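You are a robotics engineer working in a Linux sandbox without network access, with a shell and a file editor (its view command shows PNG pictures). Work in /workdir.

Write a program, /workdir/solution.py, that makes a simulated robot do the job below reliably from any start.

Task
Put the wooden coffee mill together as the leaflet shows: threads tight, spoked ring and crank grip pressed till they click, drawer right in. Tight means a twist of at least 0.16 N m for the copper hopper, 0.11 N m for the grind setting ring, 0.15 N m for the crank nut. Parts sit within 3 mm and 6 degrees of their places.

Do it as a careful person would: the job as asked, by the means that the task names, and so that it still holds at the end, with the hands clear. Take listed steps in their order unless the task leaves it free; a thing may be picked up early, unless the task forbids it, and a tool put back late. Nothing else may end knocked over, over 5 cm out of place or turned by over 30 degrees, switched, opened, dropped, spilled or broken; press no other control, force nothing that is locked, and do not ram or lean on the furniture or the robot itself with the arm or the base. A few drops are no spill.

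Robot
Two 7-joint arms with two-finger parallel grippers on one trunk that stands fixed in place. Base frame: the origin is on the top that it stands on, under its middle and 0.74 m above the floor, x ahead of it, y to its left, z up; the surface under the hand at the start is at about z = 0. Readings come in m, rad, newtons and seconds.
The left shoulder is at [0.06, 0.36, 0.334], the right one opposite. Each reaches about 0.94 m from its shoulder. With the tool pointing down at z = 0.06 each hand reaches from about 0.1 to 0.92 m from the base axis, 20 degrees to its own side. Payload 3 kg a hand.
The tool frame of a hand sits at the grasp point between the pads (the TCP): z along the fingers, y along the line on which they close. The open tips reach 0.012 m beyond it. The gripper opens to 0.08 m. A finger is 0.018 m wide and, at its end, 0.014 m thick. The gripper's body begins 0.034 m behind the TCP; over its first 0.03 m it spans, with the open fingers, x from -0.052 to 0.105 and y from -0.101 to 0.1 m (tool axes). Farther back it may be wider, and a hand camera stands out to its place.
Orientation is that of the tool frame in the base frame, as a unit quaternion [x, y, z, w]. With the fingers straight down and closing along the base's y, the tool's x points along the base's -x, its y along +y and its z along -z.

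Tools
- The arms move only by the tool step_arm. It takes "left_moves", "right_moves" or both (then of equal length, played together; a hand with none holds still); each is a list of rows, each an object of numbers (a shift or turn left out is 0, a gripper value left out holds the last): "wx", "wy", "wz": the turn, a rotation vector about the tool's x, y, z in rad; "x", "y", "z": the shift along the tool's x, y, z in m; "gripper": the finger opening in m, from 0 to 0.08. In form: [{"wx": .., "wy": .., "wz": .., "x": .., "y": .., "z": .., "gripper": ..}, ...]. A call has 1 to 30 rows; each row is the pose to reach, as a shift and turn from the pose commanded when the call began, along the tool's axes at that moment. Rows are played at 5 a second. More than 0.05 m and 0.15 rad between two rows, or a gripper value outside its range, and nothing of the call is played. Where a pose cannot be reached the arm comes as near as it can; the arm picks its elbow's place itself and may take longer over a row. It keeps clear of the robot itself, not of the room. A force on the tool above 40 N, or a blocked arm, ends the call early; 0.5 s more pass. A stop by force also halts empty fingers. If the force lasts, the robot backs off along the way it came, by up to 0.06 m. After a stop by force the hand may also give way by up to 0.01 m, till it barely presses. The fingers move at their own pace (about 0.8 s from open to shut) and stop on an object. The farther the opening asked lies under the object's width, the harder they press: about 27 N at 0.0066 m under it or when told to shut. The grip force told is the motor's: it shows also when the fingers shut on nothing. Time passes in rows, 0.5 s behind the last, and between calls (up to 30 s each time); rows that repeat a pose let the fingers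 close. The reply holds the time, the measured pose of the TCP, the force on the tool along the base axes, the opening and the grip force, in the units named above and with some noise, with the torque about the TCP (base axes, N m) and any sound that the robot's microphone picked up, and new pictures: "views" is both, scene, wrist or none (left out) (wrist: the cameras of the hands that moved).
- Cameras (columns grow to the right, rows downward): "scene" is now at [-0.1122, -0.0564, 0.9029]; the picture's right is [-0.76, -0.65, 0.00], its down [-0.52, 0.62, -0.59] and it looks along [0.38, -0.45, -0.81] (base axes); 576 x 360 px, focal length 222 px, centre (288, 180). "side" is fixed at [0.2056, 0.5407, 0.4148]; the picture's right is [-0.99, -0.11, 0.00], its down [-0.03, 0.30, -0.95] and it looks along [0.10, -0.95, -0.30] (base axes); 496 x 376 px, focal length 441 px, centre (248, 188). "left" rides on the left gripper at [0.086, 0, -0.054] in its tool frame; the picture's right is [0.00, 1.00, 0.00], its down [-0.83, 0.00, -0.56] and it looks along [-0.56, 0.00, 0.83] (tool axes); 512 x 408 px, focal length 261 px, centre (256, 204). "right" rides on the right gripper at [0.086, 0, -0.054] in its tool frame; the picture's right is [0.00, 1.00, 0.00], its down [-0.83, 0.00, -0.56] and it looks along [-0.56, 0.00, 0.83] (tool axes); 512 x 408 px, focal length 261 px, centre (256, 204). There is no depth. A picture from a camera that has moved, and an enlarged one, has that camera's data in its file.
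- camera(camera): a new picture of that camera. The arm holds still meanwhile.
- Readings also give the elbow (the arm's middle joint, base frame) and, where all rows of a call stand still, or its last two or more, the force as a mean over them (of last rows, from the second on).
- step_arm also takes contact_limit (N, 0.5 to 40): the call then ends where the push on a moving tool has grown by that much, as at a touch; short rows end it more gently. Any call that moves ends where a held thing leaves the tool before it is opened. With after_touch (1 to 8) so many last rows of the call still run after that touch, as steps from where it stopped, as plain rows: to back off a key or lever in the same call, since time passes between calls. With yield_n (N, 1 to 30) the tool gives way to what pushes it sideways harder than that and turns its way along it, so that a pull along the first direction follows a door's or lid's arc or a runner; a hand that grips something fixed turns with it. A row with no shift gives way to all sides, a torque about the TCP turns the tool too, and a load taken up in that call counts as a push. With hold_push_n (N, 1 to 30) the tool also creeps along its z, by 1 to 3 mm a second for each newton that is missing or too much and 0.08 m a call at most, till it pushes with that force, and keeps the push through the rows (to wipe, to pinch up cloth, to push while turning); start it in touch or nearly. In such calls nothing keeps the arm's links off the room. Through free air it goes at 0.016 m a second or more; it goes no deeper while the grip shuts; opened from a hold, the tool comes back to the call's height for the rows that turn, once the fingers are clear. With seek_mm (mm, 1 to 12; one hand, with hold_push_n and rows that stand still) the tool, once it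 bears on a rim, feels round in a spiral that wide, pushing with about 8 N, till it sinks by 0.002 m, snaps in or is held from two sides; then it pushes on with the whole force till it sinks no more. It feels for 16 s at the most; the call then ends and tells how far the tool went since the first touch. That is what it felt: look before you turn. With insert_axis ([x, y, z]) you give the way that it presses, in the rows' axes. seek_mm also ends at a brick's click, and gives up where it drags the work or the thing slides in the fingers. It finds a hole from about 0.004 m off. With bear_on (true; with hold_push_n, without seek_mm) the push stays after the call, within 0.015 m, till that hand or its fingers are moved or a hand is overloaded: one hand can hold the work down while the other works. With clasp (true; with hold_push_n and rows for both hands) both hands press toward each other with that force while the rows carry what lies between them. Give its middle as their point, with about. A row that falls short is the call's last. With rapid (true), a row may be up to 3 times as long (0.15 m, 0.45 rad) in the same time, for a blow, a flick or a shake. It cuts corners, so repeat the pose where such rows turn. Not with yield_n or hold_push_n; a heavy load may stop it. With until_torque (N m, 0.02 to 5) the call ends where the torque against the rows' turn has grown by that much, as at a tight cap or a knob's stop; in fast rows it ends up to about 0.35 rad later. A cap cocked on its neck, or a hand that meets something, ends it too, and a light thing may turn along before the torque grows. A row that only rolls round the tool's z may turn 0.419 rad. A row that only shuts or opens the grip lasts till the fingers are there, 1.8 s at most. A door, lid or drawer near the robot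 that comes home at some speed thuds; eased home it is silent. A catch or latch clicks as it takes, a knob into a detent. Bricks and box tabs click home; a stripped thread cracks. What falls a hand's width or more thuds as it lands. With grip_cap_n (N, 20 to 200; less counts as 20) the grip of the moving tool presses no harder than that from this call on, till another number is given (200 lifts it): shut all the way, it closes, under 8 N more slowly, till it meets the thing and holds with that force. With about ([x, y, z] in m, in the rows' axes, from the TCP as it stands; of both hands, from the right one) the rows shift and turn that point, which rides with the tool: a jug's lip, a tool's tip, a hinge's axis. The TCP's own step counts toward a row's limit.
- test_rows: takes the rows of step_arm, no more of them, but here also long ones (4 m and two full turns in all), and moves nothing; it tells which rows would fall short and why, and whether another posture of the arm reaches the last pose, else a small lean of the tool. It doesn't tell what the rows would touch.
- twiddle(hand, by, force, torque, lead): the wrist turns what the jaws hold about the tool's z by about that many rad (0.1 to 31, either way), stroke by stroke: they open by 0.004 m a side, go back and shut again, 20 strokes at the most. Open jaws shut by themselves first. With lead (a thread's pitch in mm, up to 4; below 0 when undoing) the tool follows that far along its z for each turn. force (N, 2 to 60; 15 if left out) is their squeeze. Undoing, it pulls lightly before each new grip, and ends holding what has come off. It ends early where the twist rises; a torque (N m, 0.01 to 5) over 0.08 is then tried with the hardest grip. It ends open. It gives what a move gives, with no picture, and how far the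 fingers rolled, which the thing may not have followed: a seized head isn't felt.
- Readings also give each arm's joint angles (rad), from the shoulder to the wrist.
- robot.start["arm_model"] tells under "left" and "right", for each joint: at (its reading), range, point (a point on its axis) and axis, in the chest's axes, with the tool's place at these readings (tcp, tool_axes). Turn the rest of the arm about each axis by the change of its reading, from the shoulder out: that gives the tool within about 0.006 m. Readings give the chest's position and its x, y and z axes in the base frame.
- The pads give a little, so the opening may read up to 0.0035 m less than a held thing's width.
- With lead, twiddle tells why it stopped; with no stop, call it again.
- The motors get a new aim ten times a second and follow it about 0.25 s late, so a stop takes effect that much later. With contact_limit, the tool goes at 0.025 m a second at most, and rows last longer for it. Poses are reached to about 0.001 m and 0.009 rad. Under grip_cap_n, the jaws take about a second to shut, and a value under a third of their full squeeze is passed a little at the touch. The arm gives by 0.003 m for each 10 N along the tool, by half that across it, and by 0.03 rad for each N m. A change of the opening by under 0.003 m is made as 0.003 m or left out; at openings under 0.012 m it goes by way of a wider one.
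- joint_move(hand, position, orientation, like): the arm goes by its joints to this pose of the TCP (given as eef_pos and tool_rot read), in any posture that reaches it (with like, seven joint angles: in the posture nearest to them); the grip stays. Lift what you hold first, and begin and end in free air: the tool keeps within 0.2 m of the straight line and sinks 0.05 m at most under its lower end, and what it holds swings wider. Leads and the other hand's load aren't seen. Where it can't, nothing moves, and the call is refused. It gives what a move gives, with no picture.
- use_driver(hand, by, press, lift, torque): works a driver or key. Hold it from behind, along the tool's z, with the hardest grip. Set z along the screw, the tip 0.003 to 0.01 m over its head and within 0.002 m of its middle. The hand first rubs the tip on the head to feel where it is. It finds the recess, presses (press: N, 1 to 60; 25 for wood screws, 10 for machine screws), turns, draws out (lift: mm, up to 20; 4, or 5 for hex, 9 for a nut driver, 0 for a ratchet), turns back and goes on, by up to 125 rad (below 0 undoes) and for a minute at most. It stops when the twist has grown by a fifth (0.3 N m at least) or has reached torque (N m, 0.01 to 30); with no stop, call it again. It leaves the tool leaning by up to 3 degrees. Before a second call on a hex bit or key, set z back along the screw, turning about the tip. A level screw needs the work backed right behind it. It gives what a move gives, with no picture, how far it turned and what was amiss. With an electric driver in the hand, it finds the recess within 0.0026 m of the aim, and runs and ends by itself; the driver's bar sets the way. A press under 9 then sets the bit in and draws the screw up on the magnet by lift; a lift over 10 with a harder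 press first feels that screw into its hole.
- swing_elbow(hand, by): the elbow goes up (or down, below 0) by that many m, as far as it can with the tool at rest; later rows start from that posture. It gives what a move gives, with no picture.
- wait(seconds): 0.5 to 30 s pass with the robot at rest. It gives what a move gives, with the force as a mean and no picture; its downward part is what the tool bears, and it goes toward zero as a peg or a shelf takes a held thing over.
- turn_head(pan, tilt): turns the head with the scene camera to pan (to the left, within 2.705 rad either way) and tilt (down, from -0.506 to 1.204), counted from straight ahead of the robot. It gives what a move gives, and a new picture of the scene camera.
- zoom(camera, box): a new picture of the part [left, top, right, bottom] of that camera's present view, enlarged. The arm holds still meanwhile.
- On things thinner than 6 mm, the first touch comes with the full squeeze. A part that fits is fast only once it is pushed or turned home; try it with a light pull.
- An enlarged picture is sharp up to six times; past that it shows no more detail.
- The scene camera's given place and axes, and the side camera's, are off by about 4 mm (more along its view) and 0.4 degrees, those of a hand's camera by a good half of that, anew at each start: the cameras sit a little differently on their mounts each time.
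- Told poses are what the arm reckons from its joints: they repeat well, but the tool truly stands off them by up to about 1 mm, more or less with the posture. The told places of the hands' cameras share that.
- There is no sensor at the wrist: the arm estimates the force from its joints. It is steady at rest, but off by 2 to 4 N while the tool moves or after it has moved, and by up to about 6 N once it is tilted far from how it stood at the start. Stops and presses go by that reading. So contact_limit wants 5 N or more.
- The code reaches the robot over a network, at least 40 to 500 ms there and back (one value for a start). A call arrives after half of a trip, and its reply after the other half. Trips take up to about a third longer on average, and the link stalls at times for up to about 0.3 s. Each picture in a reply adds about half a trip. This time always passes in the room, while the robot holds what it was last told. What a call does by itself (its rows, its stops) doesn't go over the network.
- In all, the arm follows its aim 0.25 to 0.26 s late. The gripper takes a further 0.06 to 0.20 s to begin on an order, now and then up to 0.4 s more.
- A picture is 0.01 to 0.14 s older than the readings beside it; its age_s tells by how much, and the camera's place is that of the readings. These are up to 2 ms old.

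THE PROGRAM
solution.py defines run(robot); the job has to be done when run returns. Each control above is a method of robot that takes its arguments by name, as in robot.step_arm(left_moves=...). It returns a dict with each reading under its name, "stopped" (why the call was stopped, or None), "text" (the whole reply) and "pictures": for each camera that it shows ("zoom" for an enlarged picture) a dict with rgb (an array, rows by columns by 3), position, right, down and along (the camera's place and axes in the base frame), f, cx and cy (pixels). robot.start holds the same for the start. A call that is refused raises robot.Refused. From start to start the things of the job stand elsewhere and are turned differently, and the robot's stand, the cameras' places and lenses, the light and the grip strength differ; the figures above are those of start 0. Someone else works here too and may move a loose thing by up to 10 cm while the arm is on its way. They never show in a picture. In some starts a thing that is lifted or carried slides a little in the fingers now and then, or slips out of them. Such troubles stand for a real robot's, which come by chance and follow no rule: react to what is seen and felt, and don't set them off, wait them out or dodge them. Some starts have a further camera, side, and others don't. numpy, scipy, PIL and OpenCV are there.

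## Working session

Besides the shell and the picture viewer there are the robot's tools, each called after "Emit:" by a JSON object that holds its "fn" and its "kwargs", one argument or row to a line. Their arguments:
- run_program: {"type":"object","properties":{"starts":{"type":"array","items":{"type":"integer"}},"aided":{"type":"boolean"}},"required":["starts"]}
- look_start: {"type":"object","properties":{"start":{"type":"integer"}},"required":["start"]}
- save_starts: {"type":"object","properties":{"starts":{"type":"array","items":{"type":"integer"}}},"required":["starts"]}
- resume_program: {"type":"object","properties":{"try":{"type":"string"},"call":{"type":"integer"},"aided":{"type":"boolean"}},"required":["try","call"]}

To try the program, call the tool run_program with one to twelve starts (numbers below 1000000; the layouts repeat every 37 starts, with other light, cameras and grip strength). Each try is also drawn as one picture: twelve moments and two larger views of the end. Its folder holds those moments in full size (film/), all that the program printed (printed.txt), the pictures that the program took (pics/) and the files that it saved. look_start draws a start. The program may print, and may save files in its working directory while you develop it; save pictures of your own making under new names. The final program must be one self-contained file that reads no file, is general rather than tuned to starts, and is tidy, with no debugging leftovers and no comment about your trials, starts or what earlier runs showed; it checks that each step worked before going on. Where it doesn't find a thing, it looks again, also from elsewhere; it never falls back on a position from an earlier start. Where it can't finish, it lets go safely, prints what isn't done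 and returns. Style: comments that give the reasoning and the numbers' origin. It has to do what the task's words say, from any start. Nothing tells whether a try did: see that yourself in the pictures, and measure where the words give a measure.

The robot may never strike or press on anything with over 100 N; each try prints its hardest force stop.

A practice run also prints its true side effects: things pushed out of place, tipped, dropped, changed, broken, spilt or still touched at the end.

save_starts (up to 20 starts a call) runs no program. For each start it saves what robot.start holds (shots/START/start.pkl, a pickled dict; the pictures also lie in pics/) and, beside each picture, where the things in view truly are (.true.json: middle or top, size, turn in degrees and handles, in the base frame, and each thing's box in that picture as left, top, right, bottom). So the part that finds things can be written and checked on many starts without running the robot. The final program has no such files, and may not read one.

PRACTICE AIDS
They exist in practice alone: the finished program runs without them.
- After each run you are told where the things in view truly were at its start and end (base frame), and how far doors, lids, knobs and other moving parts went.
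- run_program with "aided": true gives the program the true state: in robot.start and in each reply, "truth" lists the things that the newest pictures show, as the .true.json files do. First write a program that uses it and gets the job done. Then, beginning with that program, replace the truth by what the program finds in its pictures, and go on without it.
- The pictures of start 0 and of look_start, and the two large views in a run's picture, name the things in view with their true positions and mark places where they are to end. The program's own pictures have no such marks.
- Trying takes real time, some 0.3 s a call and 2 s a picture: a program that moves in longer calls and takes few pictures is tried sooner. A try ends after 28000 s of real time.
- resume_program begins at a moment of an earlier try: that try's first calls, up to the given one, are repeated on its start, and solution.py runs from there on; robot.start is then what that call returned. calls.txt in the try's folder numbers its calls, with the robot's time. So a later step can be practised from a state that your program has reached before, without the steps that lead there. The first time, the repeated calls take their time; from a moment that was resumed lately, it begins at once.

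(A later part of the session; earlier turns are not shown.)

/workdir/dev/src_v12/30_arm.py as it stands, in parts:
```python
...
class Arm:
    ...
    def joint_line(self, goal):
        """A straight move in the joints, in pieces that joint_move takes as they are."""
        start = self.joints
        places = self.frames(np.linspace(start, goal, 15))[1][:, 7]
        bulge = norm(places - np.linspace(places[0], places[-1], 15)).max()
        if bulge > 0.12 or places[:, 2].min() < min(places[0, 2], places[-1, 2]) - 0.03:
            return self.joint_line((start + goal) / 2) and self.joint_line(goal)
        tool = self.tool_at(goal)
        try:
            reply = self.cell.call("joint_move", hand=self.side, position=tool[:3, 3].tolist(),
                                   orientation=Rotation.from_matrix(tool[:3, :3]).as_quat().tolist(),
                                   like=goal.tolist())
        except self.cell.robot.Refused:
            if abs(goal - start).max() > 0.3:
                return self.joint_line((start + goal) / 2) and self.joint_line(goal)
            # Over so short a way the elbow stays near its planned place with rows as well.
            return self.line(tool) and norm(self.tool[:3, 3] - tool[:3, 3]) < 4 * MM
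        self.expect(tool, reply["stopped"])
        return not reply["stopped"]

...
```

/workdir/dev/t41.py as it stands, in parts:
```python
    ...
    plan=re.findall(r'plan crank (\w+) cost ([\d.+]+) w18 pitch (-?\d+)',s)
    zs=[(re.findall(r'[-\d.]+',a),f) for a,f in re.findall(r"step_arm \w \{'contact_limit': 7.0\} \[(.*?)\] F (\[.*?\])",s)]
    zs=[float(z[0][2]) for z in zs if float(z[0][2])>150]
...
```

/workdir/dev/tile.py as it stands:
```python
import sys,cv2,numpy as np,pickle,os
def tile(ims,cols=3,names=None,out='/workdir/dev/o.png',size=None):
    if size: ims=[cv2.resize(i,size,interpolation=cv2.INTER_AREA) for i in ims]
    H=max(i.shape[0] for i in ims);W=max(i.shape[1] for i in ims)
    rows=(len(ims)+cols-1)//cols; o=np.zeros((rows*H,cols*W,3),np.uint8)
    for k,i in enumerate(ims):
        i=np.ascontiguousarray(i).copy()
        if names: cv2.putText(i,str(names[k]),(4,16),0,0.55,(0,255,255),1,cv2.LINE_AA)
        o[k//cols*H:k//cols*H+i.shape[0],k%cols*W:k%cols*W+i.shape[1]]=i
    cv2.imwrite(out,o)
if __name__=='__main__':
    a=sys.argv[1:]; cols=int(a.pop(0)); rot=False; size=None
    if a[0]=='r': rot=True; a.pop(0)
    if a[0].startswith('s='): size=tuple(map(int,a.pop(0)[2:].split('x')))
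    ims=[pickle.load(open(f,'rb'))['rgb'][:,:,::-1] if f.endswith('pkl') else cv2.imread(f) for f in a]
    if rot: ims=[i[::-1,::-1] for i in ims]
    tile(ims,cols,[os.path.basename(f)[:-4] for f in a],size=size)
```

View /workdir/dev/o.png

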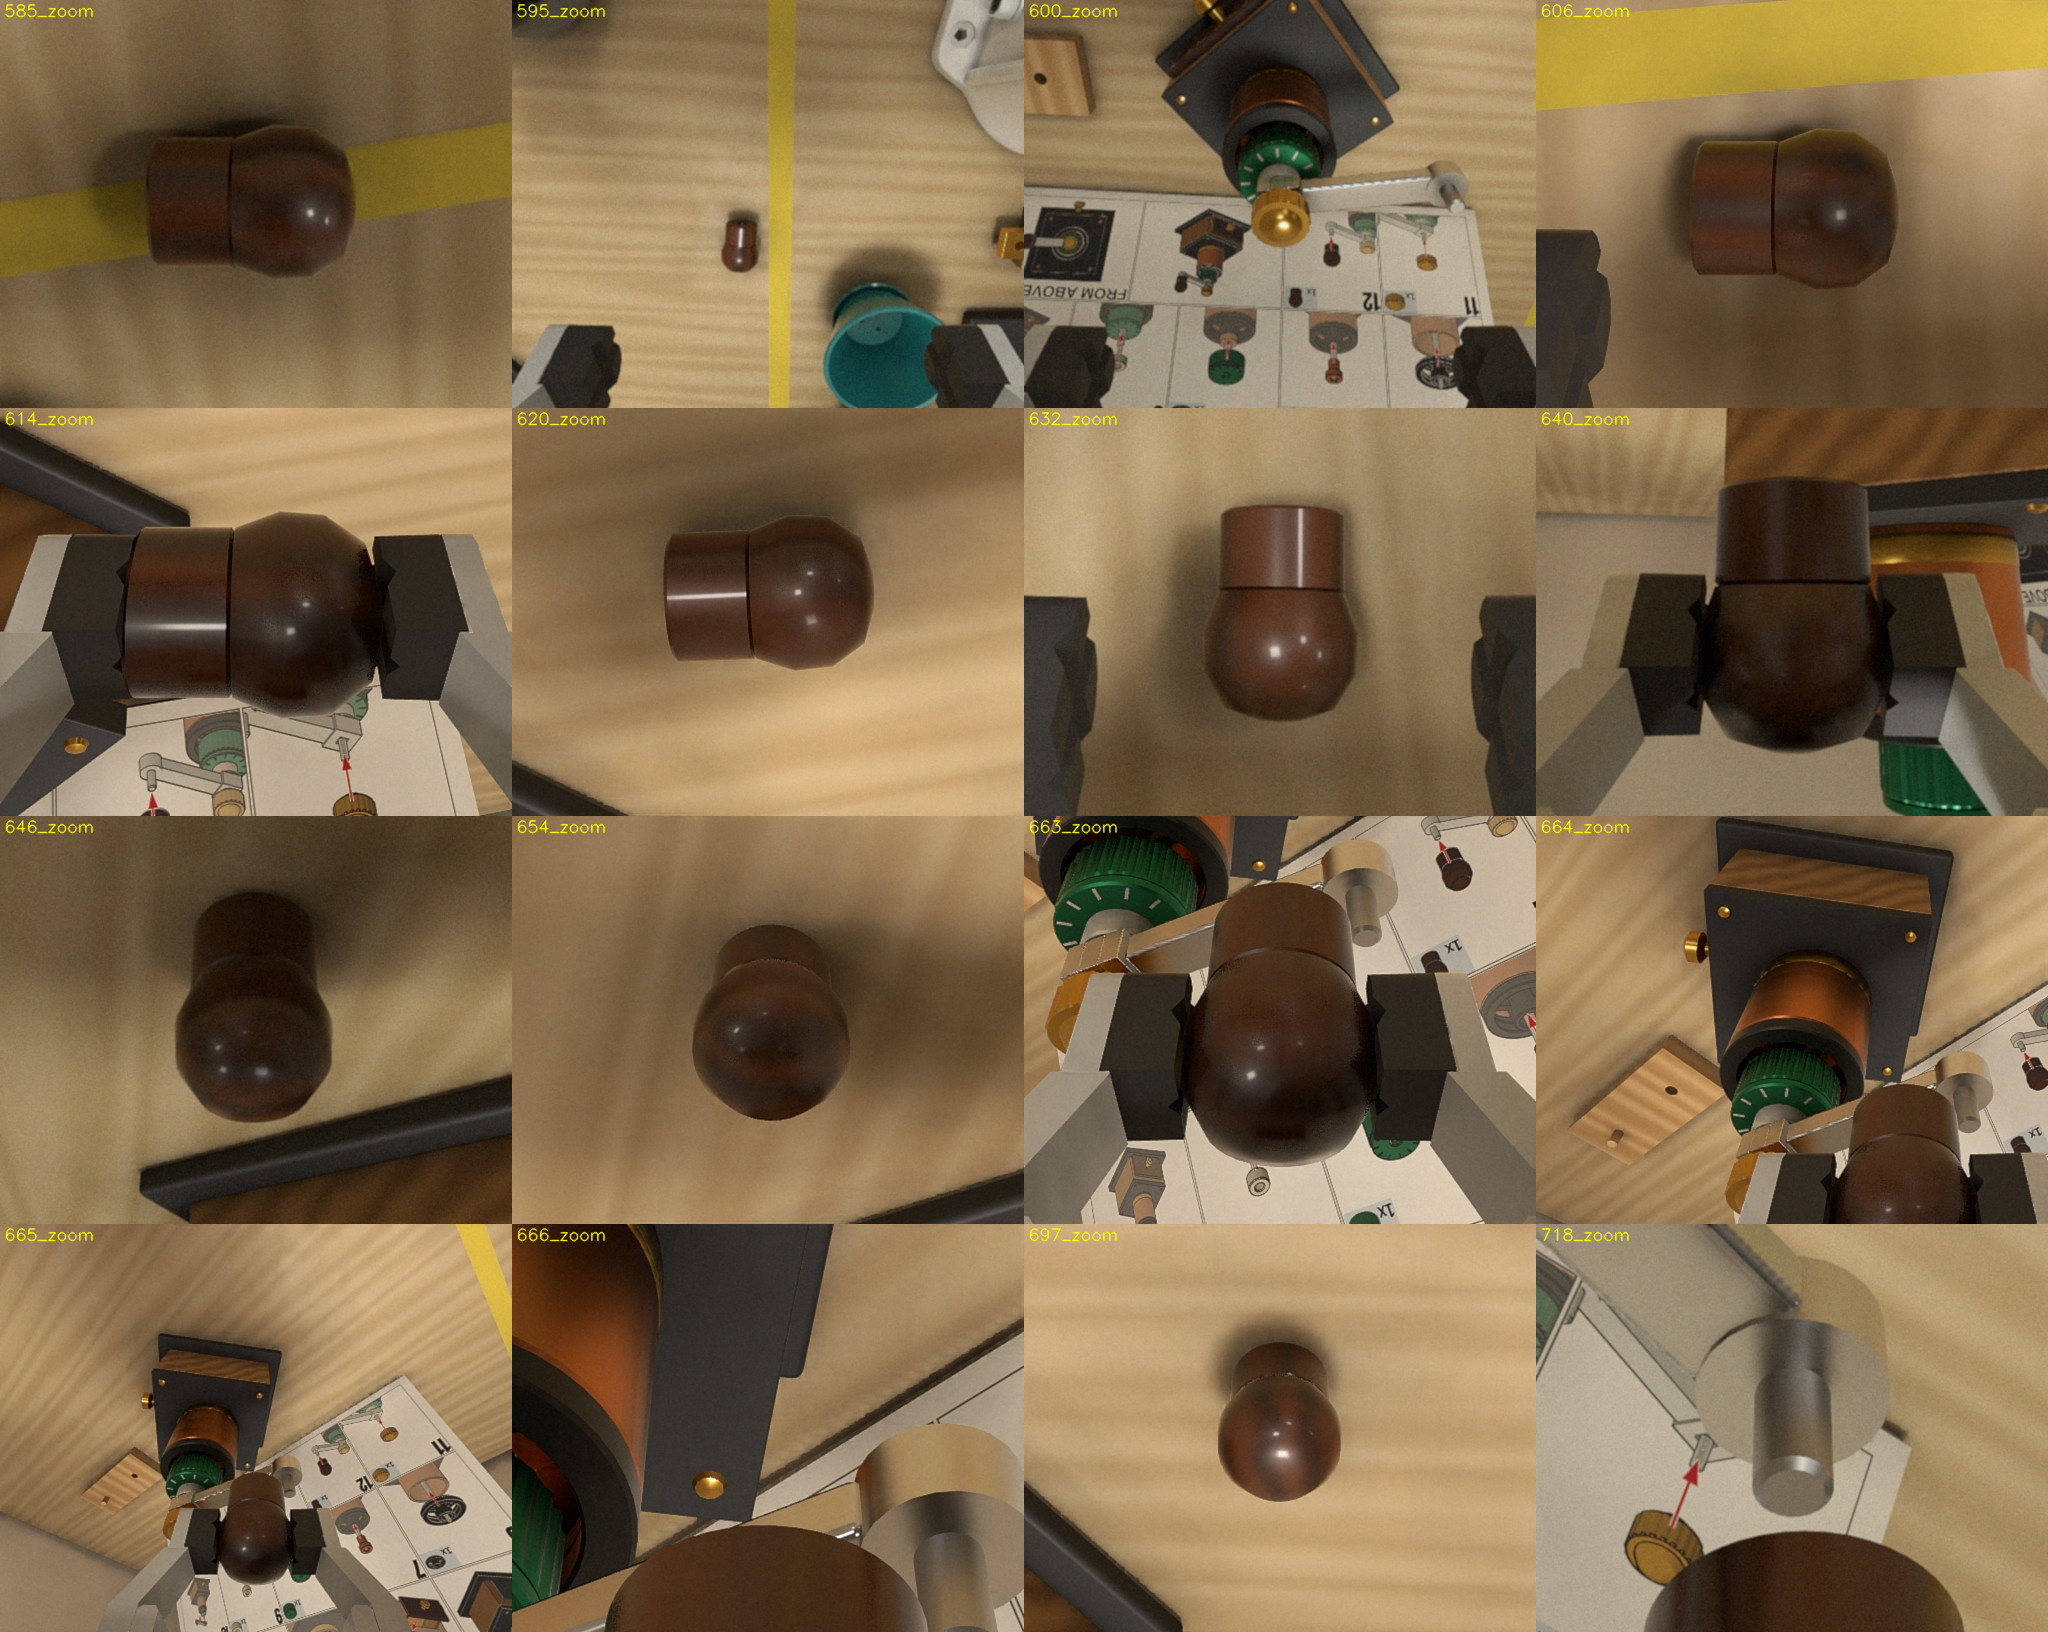

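```bash
cd /workdir; f(){ sed -n "$2p" runs/$1/calls.txt | awk '{printf "%s %s %s; ", $1,$2,$4}' | sed 's/step_arm/s/g; s/joint_move/J/g'; echo; }; f 053_start100 470,556; echo; f 053_start106 418,505; echo; grep -n twiddle runs/052_start89/calls.txt | tail -2; ls runs/052_start89/pics/*zoom.png | sed 's/.*\///; s/_zoom.png//' | tail -36 | tr '\n' ' '
```

```text
470 985.3 s; 471 987.3 s; 472 990.4 J; 473 993.6 s; 474 1054.4 twiddle; 475 1115.9 twiddle; 476 1175.2 twiddle; 477 1211.3 twiddle; 478 1225.6 twiddle; 479 1226.4 s; 480 1227.6 s; 481 1228.6 s; 482 1231.0 s; 483 1232.4 s; 484 1235.5 J; 485 1236.5 s; 486 1237.9 s; 487 1239.4 s; 488 1241.6 J; 489 1242.7 wait; 490 1242.8 zoom; 491 1245.8 zoom; 492 1249.2 J; 493 1250.3 wait; 494 1250.4 zoom; 495 1253.4 zoom; 496 1260.8 s; 497 1263.0 J; 498 1264.4 J; 499 1265.5 wait; 500 1265.5 zoom; 501 1266.6 s; 502 1269.2 s; 503 1271.0 s; 504 1272.2 s; 505 1273.4 s; 506 1275.2 s; 507 1279.0 J; 508 1280.5 J; 509 1281.6 wait; 510 1281.7 zoom; 511 1282.8 zoom; 512 1286.2 J; 513 1287.3 wait; 514 1287.4 zoom; 515 1290.5 zoom; 516 1295.2 s; 517 1297.5 J; 518 1298.8 J; 519 1299.9 wait; 520 1300.0 zoom; 521 1301.1 s; 522 1303.7 s; 523 1305.2 s; 524 1307.0 s; 525 1307.7 J; 526 1309.5 s; 527 1311.8 J; 528 1312.9 wait; 529 1313.0 zoom; 530 1314.0 zoom; 531 1317.3 J; 532 1318.4 wait; 533 1318.5 zoom; 534 1321.6 zoom; 535 1327.4 J; 536 1328.8 s; 537 1331.7 J; 538 1333.6 J; 539 1334.7 wait; 540 1334.8 zoom; 541 1335.9 s; 542 1338.5 s; 543 1340.0 s; 544 1341.8 s; 545 1343.2 J; 546 1345.7 J; 547 1346.8 wait; 548 1346.9 zoom; 549 1348.2 s; 550 1351.5 s; 551 1352.5 s; 552 1354.3 s; 553 1355.4 wait; 554 1355.5 zoom; 555 1360.2 J; 556 1361.6 J; 

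418 844.4 J; 419 847.6 s; 420 910.1 twiddle; 421 971.3 twiddle; 422 1020.3 twiddle; 423 1050.3 twiddle; 424 1114.2 twiddle; 425 1129.3 twiddle; 426 1130.1 s; 427 1131.1 s; 428 1132.1 s; 429 1134.6 s; 430 1136.0 s; 431 1139.2 J; 432 1140.2 s; 433 1141.5 s; 434 1142.8 s; 435 1143.9 J; 436 1145.0 wait; 437 1145.1 zoom; 438 1148.0 zoom; 439 1151.3 J; 440 1152.3 wait; 441 1152.5 zoom; 442 1155.4 zoom; 443 1158.0 s; 444 1160.4 J; 445 1161.4 wait; 446 1161.5 zoom; 447 1162.6 s; 448 1165.2 s; 449 1166.1 s; 450 1167.9 s; 451 1173.5 J; 452 1174.5 J; 453 1175.6 wait; 454 1175.6 zoom; 455 1176.8 s; 456 1180.1 s; 457 1181.1 s; 458 1182.0 s; 459 1183.1 wait; 460 1183.2 zoom; 461 1184.7 J; 462 1187.4 J; 463 1188.4 J; 464 1189.5 wait; 465 1189.6 zoom; 466 1190.5 s; 467 1193.0 s; 468 1194.7 s; 469 1196.5 s; 470 1197.8 J; 471 1201.9 J; 472 1202.9 J; 473 1204.0 wait; 474 1204.0 zoom; 475 1204.3 zoom; 476 1207.5 zoom; 477 1208.7 J; 478 1212.9 J; 479 1213.9 J; 480 1214.8 s; 481 1221.8 s; 482 1222.8 s; 483 1223.7 s; 484 1225.5 s; 485 1227.1 J; 486 1229.2 J; 487 1231.2 J; 488 1232.6 s; 489 1234.2 J; 490 1235.8 J; 491 1236.8 wait; 492 1236.9 zoom; 493 1237.9 zoom; 494 1241.0 J; 495 1242.7 J; 496 1243.9 s; 497 1245.4 J; 498 1246.4 J; 499 1247.5 wait; 500 1247.6 zoom; 501 1250.8 zoom; 502 1254.7 s; 503 1256.9 J; 504 1258.0 J; 505 1259.0 wait; 

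380:380 980.8 s twiddle
381:381 997.4 s twiddle
423 450 451 454 455 461 471 478 482 491 492 493 502 503 504 517 518 519 537 538 539 551 552 555 556 560 568 569 570 580 593 607 608 612 626 627 
```

```bash
cd /workdir; sed -n 120,272p dev/src/55_planning.py
```

```text
        """The cheapest of several ways (lists of tool poses), or None.

        thing is what the hand is after, and in_hand its pose if it is carried. With may_clear,
        loose parts in the way only add to the cost and are named."""
        cell = self.cell
        others = cell.standing([thing])
        movable = cell.loose() if may_clear else []
        rated = []
        for way in ways:
            tools = along(way, 0.015, 0.2)
            balls = swept(tools, arm.hand_balls(opening, loaded=False))
            if (balls[:, 2] < balls[:, 3] - 0.5 * MM).any():
                continue
            gaps = cell.gaps(balls, others)
            if in_hand is not None:
                skin = np.c_[thing.model.skin, np.full(len(thing.model.skin), LOAD_GAP - HAND_GAP)]
                load = swept(np.array(tools) @ in_hand, skin)
                for other, gap in cell.gaps(load, [t for t in others if t not in cell.fitted]).items():
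                    gaps[other] = min(gap, gaps[other])
                balls = np.vstack([balls, load])
            in_way = [other for other in gaps if gaps[other] < least]
            if all(other in movable for other in in_way):
                tightest = min(gap for other, gap in gaps.items() if other not in in_way)
                rated.append(SimpleNamespace(cost=CLEARING_COST * len(in_way) + 100 * max(0.012 - tightest, 0),
                                             arm=arm, tools=way, opening=opening, skew=0, in_way=in_way, room=balls))
        best, blocks = None, cell.blocks()
        for option in sorted(rated, key=lambda option: option.cost):
            if best and best.cost < option.cost + 1.4:
                break
            posture = arm.best_posture(option.tools, opening, blocks, other_joints)
            if posture:
                option.cost, option.posture = option.cost + posture[0], posture[1]
                best = cheapest([best, option])
        return best

    def best_grasp(self, arm, thing, frame, hold, may_clear, skew=None):
        """The best way to a part at a pose.

        With a skew, for tight places, the fingers open less and may come aslant and a little off the middle."""
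        # The pads have to be at one height; a lying round part is counted round from its top.
        lies = tilt_of(frame) > 0.5
        first = np.arctan2(frame[2, 1], frame[2, 0]) if lies else 0
        tools = [frame @ upright(0, 0, 0, spin) @ hold.tool for spin in (first + YAWS if thing.model.round else [0])]
        tools = [tool for tool in tools if tool[2, 2] < -0.5 and abs(tool[2, 1]) < 0.25]
        # On a thin lying part the fingers' outer corners stop just short of the table.
        lifts = [1.4 * MM - carry(tool, PAD)[:, 2].min() + abs(tool[2, 1]) * (hold.opening / 2 + FINGER_THICKNESS)
                 for tool in tools]
        tools = [shifted(tool, max(lift, 0) * UP) for tool, lift in zip(tools, lifts) if lift < 7 * MM]
        opening, ways = hold.opening, [way_down(tool, LIFT) for tool in tools]
        if skew is not None:
            across = 0 if thing.model.round and not lies else abs(skew)
            opening = min(hold.width / np.cos(across) + 0.018 * np.tan(across) + 9 * MM, OPEN)
            tools = [shifted(tool, aside * MM * np.cross(tool[:3, 1], UP)) for tool in tools for aside in (0, 4, -4)]
            tools = [swung(tool, tool[:3, 3], skew * UP) for tool in tools]
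            ways = ([way_down(tool, LIFT) for tool in tools]
                    + [[tool @ pose((0, 0, -LIFT)), tool] for tool in tools if tool[2, 2] > -0.98])
        grasp = self.best_way(arm, ways, opening, thing, may_clear=may_clear)
        if grasp:
            tool, grasp.skew = grasp.tools[-1], skew or 0
            grasp.hold, grasp.in_hand = hold, inverse(swung(tool, tool[:3, 3], -grasp.skew * UP)) @ frame
            grasp.cost += hold.cost + FAILURE_COST * thing.failures.count((arm, hold))
        return grasp

    def plan(self, thing, options, work, arms, may_clear=True):
        """Chooses the arm and hold with which a part is taken and its work is done.

        work(grasp) gives the ways that do the work with the tool at that pose on the part.
        Gives the best grasp that suits the work (or None) and the best use for each arm and hold."""
        best, uses = None, []
        for hold, arm in itertools.product(sorted(options, key=lambda h: h.cost), arms[::-1]):
            if best and best.cost < hold.cost + 2.6:
                break
            use = self.best_way(arm, work(hold.tool), hold.opening, thing, inverse(hold.tool), may_clear)
            if use:
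                use.hold = hold
                uses.append(use)
                grasp = self.best_grasp(arm, thing, thing.frame, hold, may_clear)
                if grasp:
                    grasp.cost, grasp.use = grasp.cost + use.cost, use
                    best = cheapest([best, grasp])
        return best, sorted(uses, key=lambda use: use.cost + use.hold.cost)

    def spots(self, thing, keep_clear):
        """Places on the job's side of the tape where a part can be put, the best first."""
        cell, model = self.cell, thing.model
        grid = np.array([(x, y, 0.01) for x in np.arange(0.12, 0.58, 0.015)
                         for y in np.arange(cell.wall + 0.08, cell.tape, 0.015)])
        reach = model.size / 2 if thing.lies else norm((model.skin - model.middle)[:, :2]).max()
        beside = Blocks(cell.fixtures + [block for other in cell.standing([thing]) for block in other.blocks])
        # Not under the crank either, which a hand would brush.
        room = np.minimum(beside.distance(grid), beside.distance(grid + 0.155 * UP) + 0.01) - reach
        for balls in keep_clear:
            low = balls[balls[:, 2] - balls[:, 3] < model.height + 0.01]
            if len(low):
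                room = np.minimum(room, cKDTree(low[:, :2]).query(grid[:, :2])[0] - reach - low[:, 3].mean())
        # An arm works best some 0.42 m from its shoulder; 45 mm round a part let the fingers in.
        awkward = np.min([abs(norm((grid - arm.shoulder)[:, :2]) - 0.42) for arm in cell.arms], 0)
        merit = np.minimum(room, 0.045) - 0.15 * awkward - 0.03 * norm(grid - cell.mill.middle)
        chosen = []
        for k in np.argsort(-merit):
            if room[k] > 0.012 and all(norm(grid[k] - other) > 0.04 for other in chosen):
                chosen.append(grid[k])
        return [upright(*place[:2]) for place in chosen]

    @staticmethod
    def rests(thing):
        """How a part may be turned when it is set down, the best first.

        A lying part is stood up if that can be done, one that is upside down is laid on its side.
        With a low part the hand meets the table before it has made the whole quarter turn."""
        model = thing.model
        if not thing.lies:
            return [np.eye(3)]
        if not model.round:
            return [np.eye(3), thing.frame[:3, :3]]
        if thing.frame[2, 2] < -0.5:
            return [model.on_side, turn(1, TIP) @ model.on_side]
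        return [np.eye(3), turn(1, TIP)] * (model is not SHAFT) + [model.on_side]

    def plan_move(self, thing, keep_clear, suits, may_clear):
        """A grasp and a use that set a part down at a free spot that suits, or None."""
        for skew in [None, *SKEWS]:
            grasps = [self.best_grasp(arm, thing, thing.frame, hold, may_clear, skew)
                      for hold in all_holds(thing.model) for arm in self.cell.arms]
            grasps = sorted(filter(None, grasps), key=lambda grasp: grasp.cost)
            for rot in self.rests(thing):
                grasp = self.plan_rest(thing, thing.model.resting(rot), grasps, keep_clear, suits)
                if grasp:
                    return grasp
        return None

    def plan_rest(self, thing, rest, grasps, keep_clear, suits):
        """The first of these grasps with which a part can be set down in a resting pose, with its use."""
        for grasp in grasps:
            # A round part is tipped about the line on which the fingers close, the way that suits the hand.
            spin = yaw_of(grasp.hold.tool @ grasp.in_hand)
            spins = [upright(0, 0, 0, spin + side) for side in (0, np.pi)] if thing.model.round else [np.eye(4)]
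            grasp.spin = min(spins, key=lambda spun: (rest @ spun @ inverse(grasp.in_hand))[2, 2])
        able = [grasp for grasp in grasps if (rest @ grasp.spin @ inverse(grasp.in_hand))[2, 2] < -0.5]
        able = [grasp for grasp in able if len(grasp.in_way) == len(able[0].in_way)][:5]
        for spot in self.spots(thing, keep_clear)[:25] if able else []:
            frames = [spot @ upright(0, 0, 0, yaw) @ rest for yaw in YAWS[::2]]
            if thing.model.round and tilt_of(rest) < 0.5:
                frames = frames if suits(spot) else []
            else:
                frames = [frame for frame in frames if suits(thing.model.settled(frame))]
            for grasp in able if frames else []:
                grasp.work = lambda tool: [way_down(frame @ grasp.spin @ tool, LIFT) for frame in frames]
                grasp.use = self.best_way(grasp.arm, grasp.work(inverse(grasp.in_hand)), grasp.hold.opening,
                                          thing, grasp.in_hand)
                if grasp.use and grasp.use.cost < 4:
                    return grasp
        return None
```

```bash
cd /workdir; B=runs/053_start106/pics; A=runs/052_start89/pics; python3 dev/tile.py 4 $B/496_zoom.png $B/504_zoom.png $B/513_zoom.png $B/519_zoom.png $B/524_zoom.png $B/534_zoom.png $B/535_zoom.png $B/562_zoom.png $A/451_zoom.png $A/461_zoom.png $A/471_zoom.png $A/478_zoom.png $A/482_zoom.png $A/492_zoom.png $A/503_zoom.png $A/519_zoom.png; sed -n 381,470p runs/052_start89/calls.txt | awk '{printf "%s %s %s; ", $1,$2,$4}' | sed 's/step_arm/s/g; s/joint_move/J/g'; cat $B/496_zoom.json
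```

```text
381 997.4 twiddle; 382 998.1 s; 383 999.1 s; 384 1000.1 s; 385 1002.4 s; 386 1003.8 s; 387 1006.9 J; 388 1008.0 s; 389 1009.4 s; 390 1010.8 s; 391 1011.9 J; 392 1013.0 wait; 393 1013.0 zoom; 394 1015.9 zoom; 395 1018.9 J; 396 1020.0 wait; 397 1020.0 zoom; 398 1022.8 zoom; 399 1025.1 s; 400 1030.0 J; 401 1031.9 J; 402 1033.9 J; 403 1035.0 wait; 404 1035.0 zoom; 405 1036.0 s; 406 1038.5 s; 407 1040.2 s; 408 1041.9 s; 409 1046.5 J; 410 1048.2 J; 411 1050.4 J; 412 1051.5 wait; 413 1051.5 zoom; 414 1052.7 s; 415 1056.2 s; 416 1057.1 s; 417 1058.9 s; 418 1060.0 s; 419 1061.1 wait; 420 1061.1 zoom; 421 1064.7 J; 422 1065.7 J; 423 1066.7 wait; 424 1066.8 zoom; 425 1067.6 s; 426 1070.2 s; 427 1071.3 s; 428 1073.1 s; 429 1074.3 J; 430 1080.5 J; 431 1081.4 J; 432 1082.5 wait; 433 1082.5 zoom; 434 1082.8 zoom; 435 1085.7 zoom; 436 1086.5 s; 437 1090.0 s; 438 1091.6 s; 439 1092.3 s; 440 1094.6 s; 441 1096.3 s; 442 1097.2 s; 443 1098.3 wait; 444 1098.3 zoom; 445 1098.7 zoom; 446 1101.7 zoom; 447 1102.5 s; 448 1106.8 s; 449 1108.4 s; 450 1109.1 s; 451 1111.4 s; 452 1113.0 s; 453 1113.7 s; 454 1115.9 s; 455 1117.8 s; 456 1118.9 s; 457 1120.0 wait; 458 1120.0 zoom; 459 1120.2 zoom; 460 1123.3 zoom; 461 1124.1 s; 462 1128.5 s; 463 1130.1 s; 464 1130.9 s; 465 1133.3 s; 466 1135.2 s; 467 1135.9 s; 468 1138.1 s; 469 1140.0 s; 470 1140.7 s; {"position": [0.2932, -0.2178, 0.3352], "right": [0.0, 1.0, 0.004], "down": [0.8267, -0.0023, 0.5626], "along": [0.5627, 0.0033, -0.8267], "f": 455.6, "cx": 256.9, "cy": 190.1, "age_s": 0.033}
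```

View /workdir/dev/o.png

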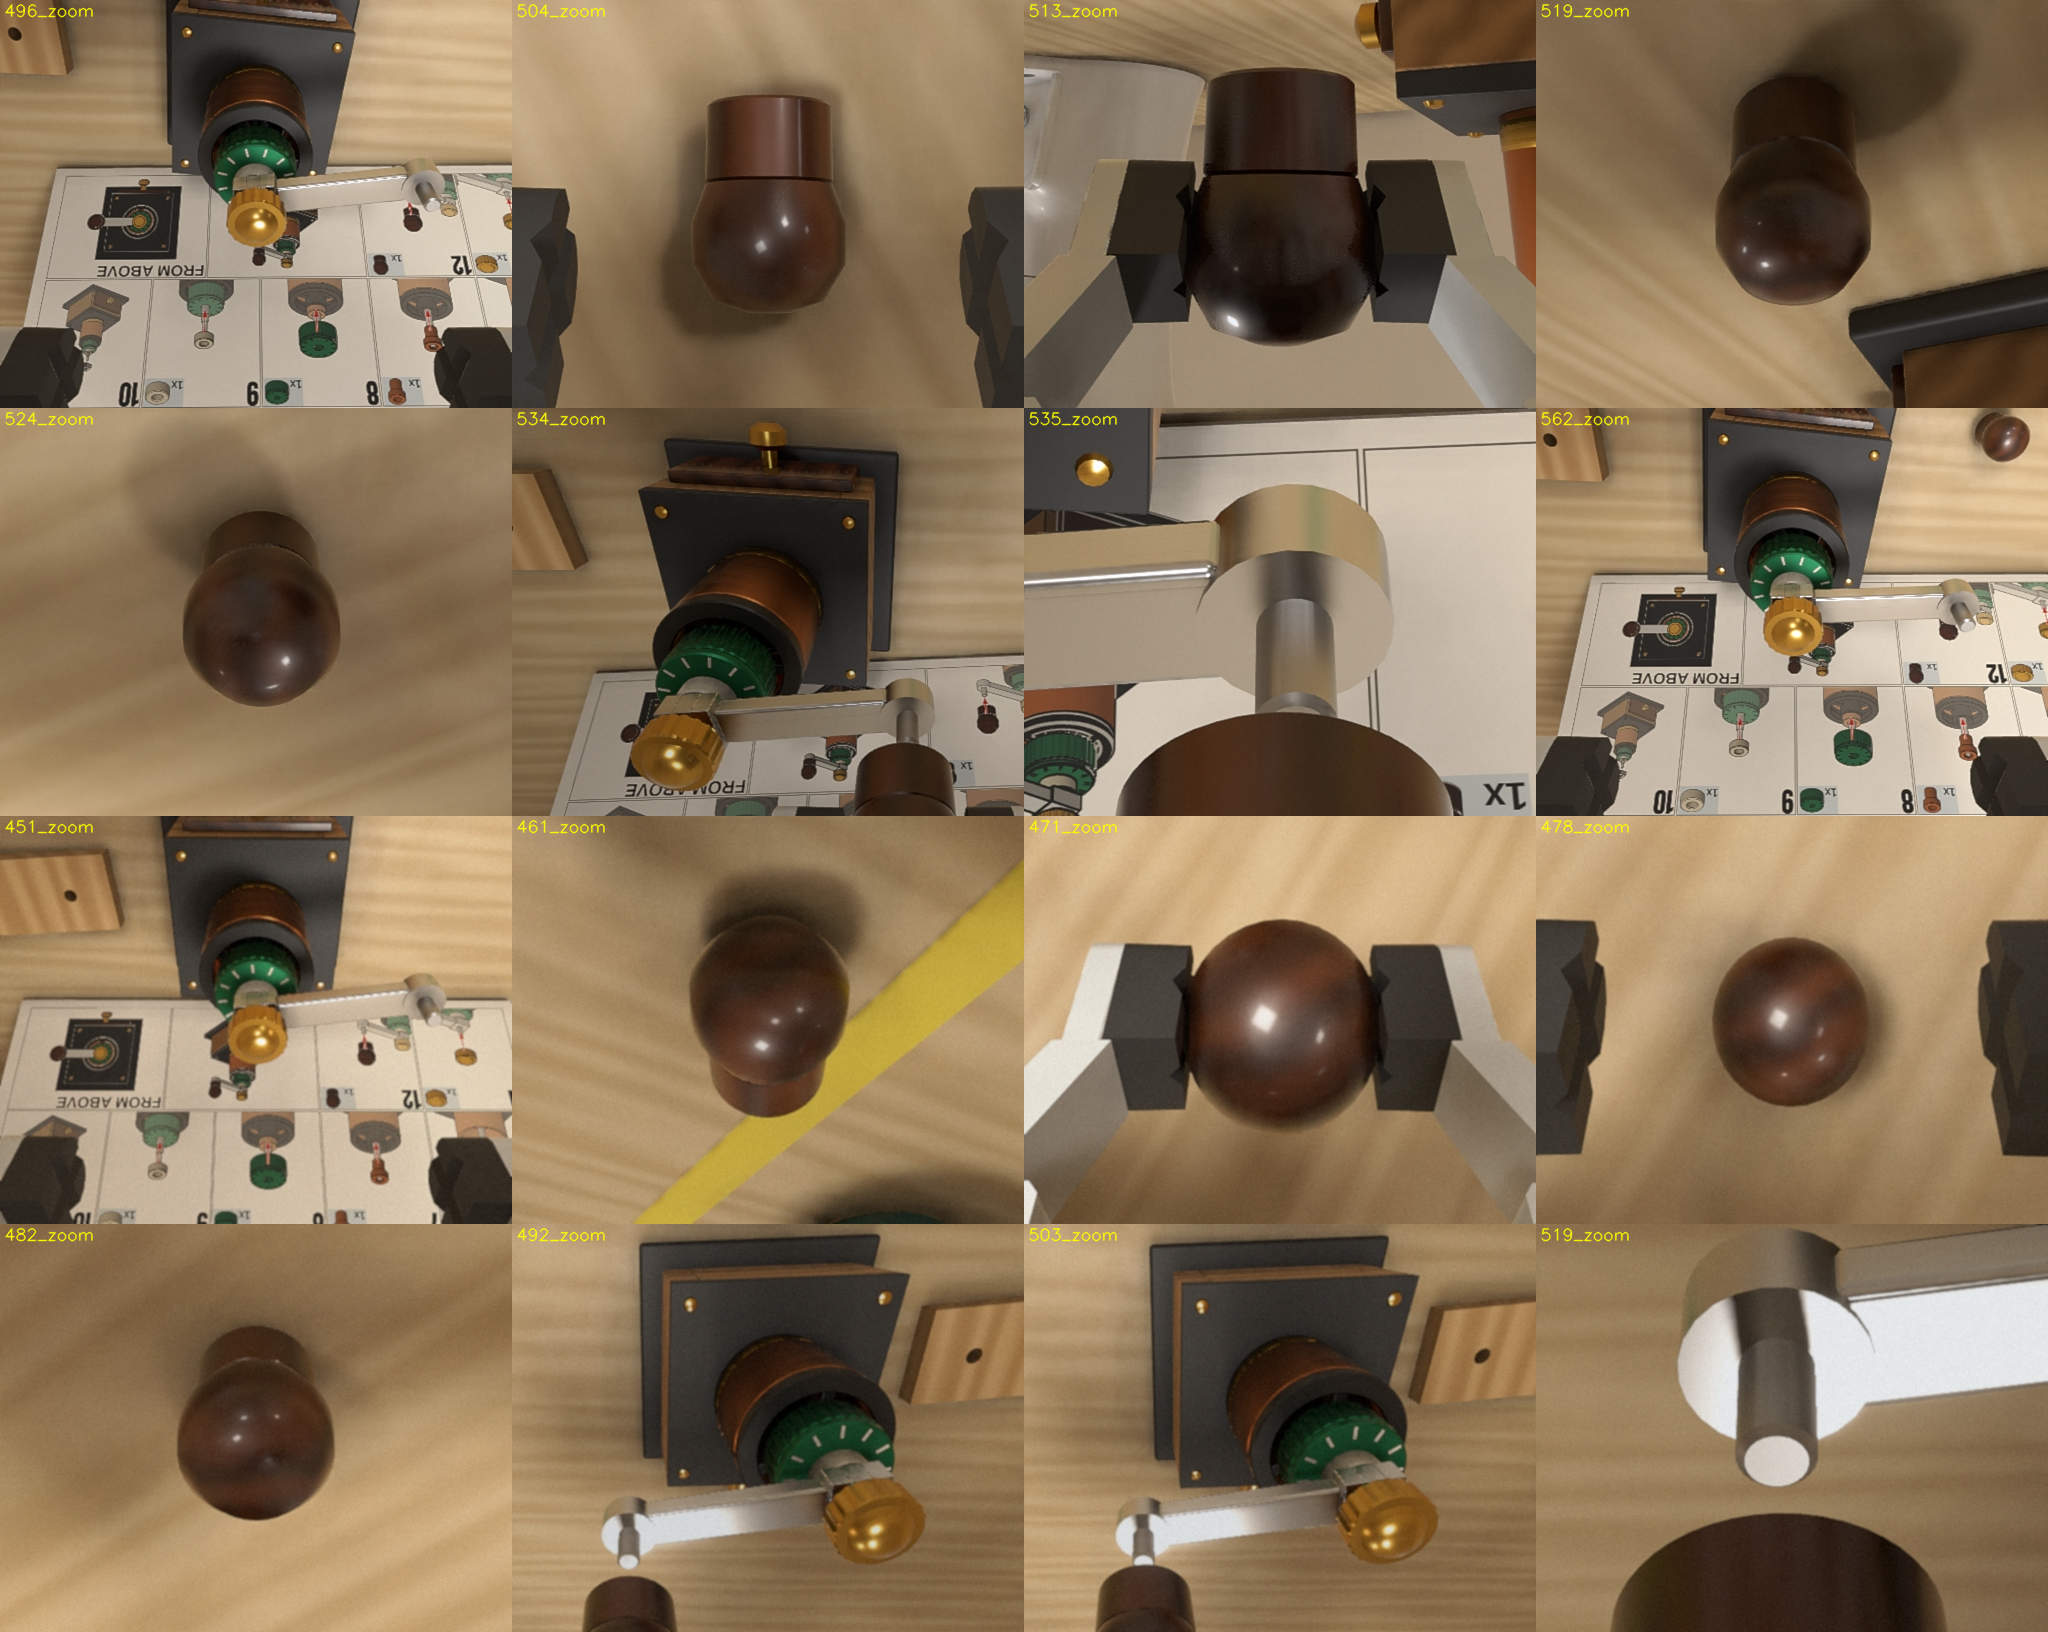

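```bash
cd /workdir && python3 dev/lint.py; wc -l solution.py; python3 -c "import ast;ast.parse(open('solution.py').read());print('ok')"; grep -nE "open\(|imwrite|\.save\(|truth|pickle|start [0-9]" solution.py | head; ls -d */ | head -20; ls -la solution.py
```

```text
unused arg edges eye
unused arg edges eye
unused arg hits eye
long []
2821 lines
491 # What the controller keeps the hands out of round an arm's base (test_rows tells where): a post
1872 trials = (self.best_grasp(arm, thing, frame, hold, False) for arm, hold in pairs)
1873 return any(trial and trial.cost - trial.hold.cost < 3.5 for trial in trials)
2112 They differ from those of the earlier looks (point, heading) at that place."""
2113 earlier = [heading for place, heading in looks if norm(place - point) < 0.04]
2114 headings = np.array([yaw for yaw in YAWS if all(abs(wrap(yaw - other)) > 70 * DEG for other in earlier)])
2820 solution.py
ok
dev/
pics/
runs/
shots/
start0/
-rw-r--r-- 1 agent agent 148520 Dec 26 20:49 solution.py
```

```bash
cd /workdir && grep -niE "\b(trial|trials|tries|earlier run|previous run|practice|debug|todo|fixme|hack|xxx|aided|seed)\b" solution.py | head -30; echo ---; grep -nE "^(import|from) " solution.py; echo ---; grep -n "print(" solution.py | head -40; echo ---; sed -n 1,45p solution.py; echo ---; ls runs | tail -5; md5sum solution.py; find runs -name 'solution.py' | sort | tail -3 | xargs -r md5sum
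```

```text
1039:    """Tries shifts on a grid along the given axes; gives the best pose and its score."""
1183:                tries = [self.lay_on(model, upright(*middle[:2], 0, yaw * DEG) @ model.resting(rot), likeness, reach)
1185:                guesses += [(*found, len(yaws) > 1) for found in sorted(tries, key=lambda found: -found[1])[:5]]
1719:        tries = [best_shift(picture, model, swung(shifted(frame, -slide * UP), tool[:3, 3], swing * tool[:3, 1]),
1721:        for start, _ in sorted(tries, key=lambda found: -found[1])[:3]:
1872:                trials = (self.best_grasp(arm, thing, frame, hold, False) for arm, hold in pairs)
1873:                return any(trial and trial.cost - trial.hold.cost < 3.5 for trial in trials)
2205:# Offsets (mm) for the tries after each look: along the camera's view, which is less sure, and across it.
2784:        """Does a step. After trouble it frees the hands, looks round and tries again."""
---
9:import contextlib
10:import copy
11:import functools
12:import itertools
13:import re
14:from types import SimpleNamespace
16:import cv2
17:import numpy as np
18:from scipy import ndimage
19:from scipy.optimize import least_squares
20:from scipy.spatial import cKDTree
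21:from scipy.spatial.transform import Rotation
---
2646:            print("A catch sits in its place and bears the full push, but its click was not heard.")
2798:                print(f"Trouble: {trouble}. Trying again.")
2810:            print("The coffee mill is put together.")
2813:            print(f"Giving up: {trouble}. Not done: {left}.")
---
"""Puts the wooden coffee mill together as the leaflet shows.

The parts are found by their tints and placed by laying their shapes on the edges in the
pictures. A planner picks the arm and the hold for each, and first clears away what stands in
the hand's way. Every part is looked at in the fingers and lowered by touch; threads are turned
till the twist rises and catches pressed till they click. A step that goes wrong is tried again
after a new look at the table.
"""
import contextlib
import copy
import functools
import itertools
import re
from types import SimpleNamespace

import cv2
import numpy as np
from scipy import ndimage
from scipy.optimize import least_squares
from scipy.spatial import cKDTree
from scipy.spatial.transform import Rotation

# --------------------------------------------------------------------------------------
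# Geometry. A pose is a 4 x 4 matrix; lengths are in metres, angles in radians.
# --------------------------------------------------------------------------------------
MM = 0.001
DEG = np.pi / 180
UP = np.array([0.0, 0.0, 1.0])


class Trouble(Exception):
    """A step did not work out; the message says what was seen or felt."""


class NoWay(Trouble):
    """No free way leads to a posture; the arm has not moved."""


def turn(axis, angle):
    """Rotation matrices about coordinate axis 0, 1 or 2, for any array of angles."""
    angle = np.asarray(angle, float)
    i, j = (axis + 1) % 3, (axis + 2) % 3
    rot = np.zeros(angle.shape + (3, 3))
    rot[..., axis, axis] = 1
    rot[..., i, i] = rot[..., j, j] = np.cos(angle)
---
053_start107
053_start108
053_start97
053_start98
053_start99
8926a8be52c4181b121b025733cd488b  solution.py
8926a8be52c4181b121b025733cd488b  runs/053_start97/solution.py
8926a8be52c4181b121b025733cd488b  runs/053_start98/solution.py
8926a8be52c4181b121b025733cd488b  runs/053_start99/solution.py
```

```bash
cd /workdir && sed -n 2690,2821p solution.py
```

```text
                tool = pose(self.on_mill(0, 0, 163) - CRANK_LENGTH * inward, rot)
                ways.append([shifted(tool, -0.06 * inward), tool])
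        sweep = norm(HAND_BALLS[:, :2]) + HAND_BALLS[:, 3]
        with cell.avoiding([round_block(pose(arm.tool[:3, 3]), sweep.max(), (0.027, 0.15))]):
            way = self.best_way(helper, ways, 0, other_joints=arm.joints)
            if way is None:
                raise Trouble("the other hand does not reach the crank")
            helper.fingers(0)
            helper.travel(way.posture)
        helper.way_in = way.tools
        self.feel(helper, way.tools[1])

    def aim_crank(self, grip):
        """Turns the crank by its tight nut till it points as in the leaflet."""
        cell = self.cell
        for _ in range(10):      # the pads settle on the knurl, which turns it by a degree or two
            angle = self.see_crank()
            if cell.open_catches:       # that may brush the crank, so it comes before the last look
                self.close_catches()
                continue
            if abs(angle) < 1.2 * DEG:
                return
            arm = self.take_on_mill(cell.things[NUT], angle)
            arm.line(arm.command @ upright(0, 0, 0, angle))
            for thing in (cell.things[CRANK], grip):
                cell.fitted[thing] = upright(0, 0, 0, -angle) @ cell.fitted[thing]
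            self.leave(arm)
        raise Trouble("the crank does not point as in the leaflet")

    def press_grip(self, grip):
        """Squeezes grip and crank between the fingers of a level hand.

        A push from above on the crank's end would lever the spoked ring out of its catch."""
        cell, crank = self.cell, self.cell.things[CRANK]
        top = GRIP.height + (CRANK.solids[0].half[2] * 2 + RESTS[GRIP] * MM / 2)
        opening = top + 0.018

        def way_in(rot):
            tool = pose(carry(crank.frame, (CRANK_LENGTH, 0, top / 2)), rot) @ pose((0, 0, -0.003))
            return [tool @ pose((0, 0, -0.06)), tool]

        rots = [turn(2, yaw_of(crank.frame) + swing * DEG) @ turn(1, -np.pi / 2) @ turn(2, side * np.pi / 2)
                for swing in range(-80, 81, 20) for side in (1, -1)]
        way = cheapest(self.best_way(arm, [way_in(rot) for rot in rots], opening, grip) for arm in cell.arms)
        if way is None:
            raise Trouble("no hand lies level at the crank grip")
        arm = way.arm
        self.go(way)
        self.see_mill(arm)
        tool = way_in(way.tools[1][:3, :3])[1]
        if self.feel(arm, tool) > 2 * MM:
            raise Trouble("the hand met something on its way to the crank's end")
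        arm.fingers(0, grip_cap_n=24)
        squeezed = arm.width
        arm.fingers(opening, grip_cap_n=200)
        arm.line(way.tools[0], 0.015)
        if squeezed < CRANK.height + 5 * MM:
            del cell.fitted[grip]
            grip.lose(grip.middle)
            raise Trouble("the crank grip is not on its pin")

    # ---- the whole job ----
    def put_on(self, thing):
        if thing in self.cell.fitted:
            return
        if thing.model is CRANK:
            self.see_square()
        arm = self.lower_on(thing)
        if thing.model is SPOKED:
            self.press(arm)
        self.leave(arm)

    def put_on_grip(self, grip):
        self.put_on(grip)
        self.press_grip(grip)

    def steps(self, model):
        """What has to be done with a part. Each step can be taken up again after trouble."""
        if model is DRAWER:
            return [self.start_drawer, self.push_drawer, lambda _: self.make_room()]
        if model is GRIP:
            return [self.put_on_grip]
        return [self.screw_on if model in PITCH else self.put_on]

    def free_hands(self):
        """Lets go of everything where it is safe, and draws the hands back."""
        for arm in sorted(self.cell.arms, key=lambda arm: arm.load is not None):
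            if arm.load in self.cell.fitted:
                self.leave(arm)
            elif arm.load:
                self.put_back(arm)
            arm.back_off()

    def persist(self, step, *arguments):
        """Does a step. After trouble it frees the hands, looks round and tries again."""
        for attempt in range(ATTEMPTS):
            try:
                if attempt:
                    self.free_hands()
                if attempt and step != self.survey:
                    (self.search_table if attempt % 2 else self.survey_again)()
                    if self.cell.things[NUT] in self.cell.fitted:
                        with contextlib.suppress(Trouble):
                            self.see_crank()
                return step(*arguments)
            except (Trouble, self.cell.robot.Refused) as trouble:
                if attempt == ATTEMPTS - 1:
                    raise Trouble(trouble) from trouble
                print(f"Trouble: {trouble}. Trying again.")

    def run(self):
        cell, to_do = self.cell, list(SEATS)
        try:
            self.persist(self.survey)
            while to_do:
                for step in self.steps(to_do[0]):
                    self.persist(step, cell.things[to_do[0]])
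                    self.persist(self.close_catches)
                to_do.pop(0)
            self.persist(self.aim_crank, cell.things[GRIP])
            print("The coffee mill is put together.")
        except Trouble as trouble:
            left = ", ".join(model.name for model in to_do) or "the crank's direction and the last checks"
            print(f"Giving up: {trouble}. Not done: {left}.")
        for last in (self.free_hands, cell.left.park, cell.right.park):
            with contextlib.suppress(Trouble, cell.robot.Refused):
                last()


def run(robot):
    Job(Cell(robot)).run()
```

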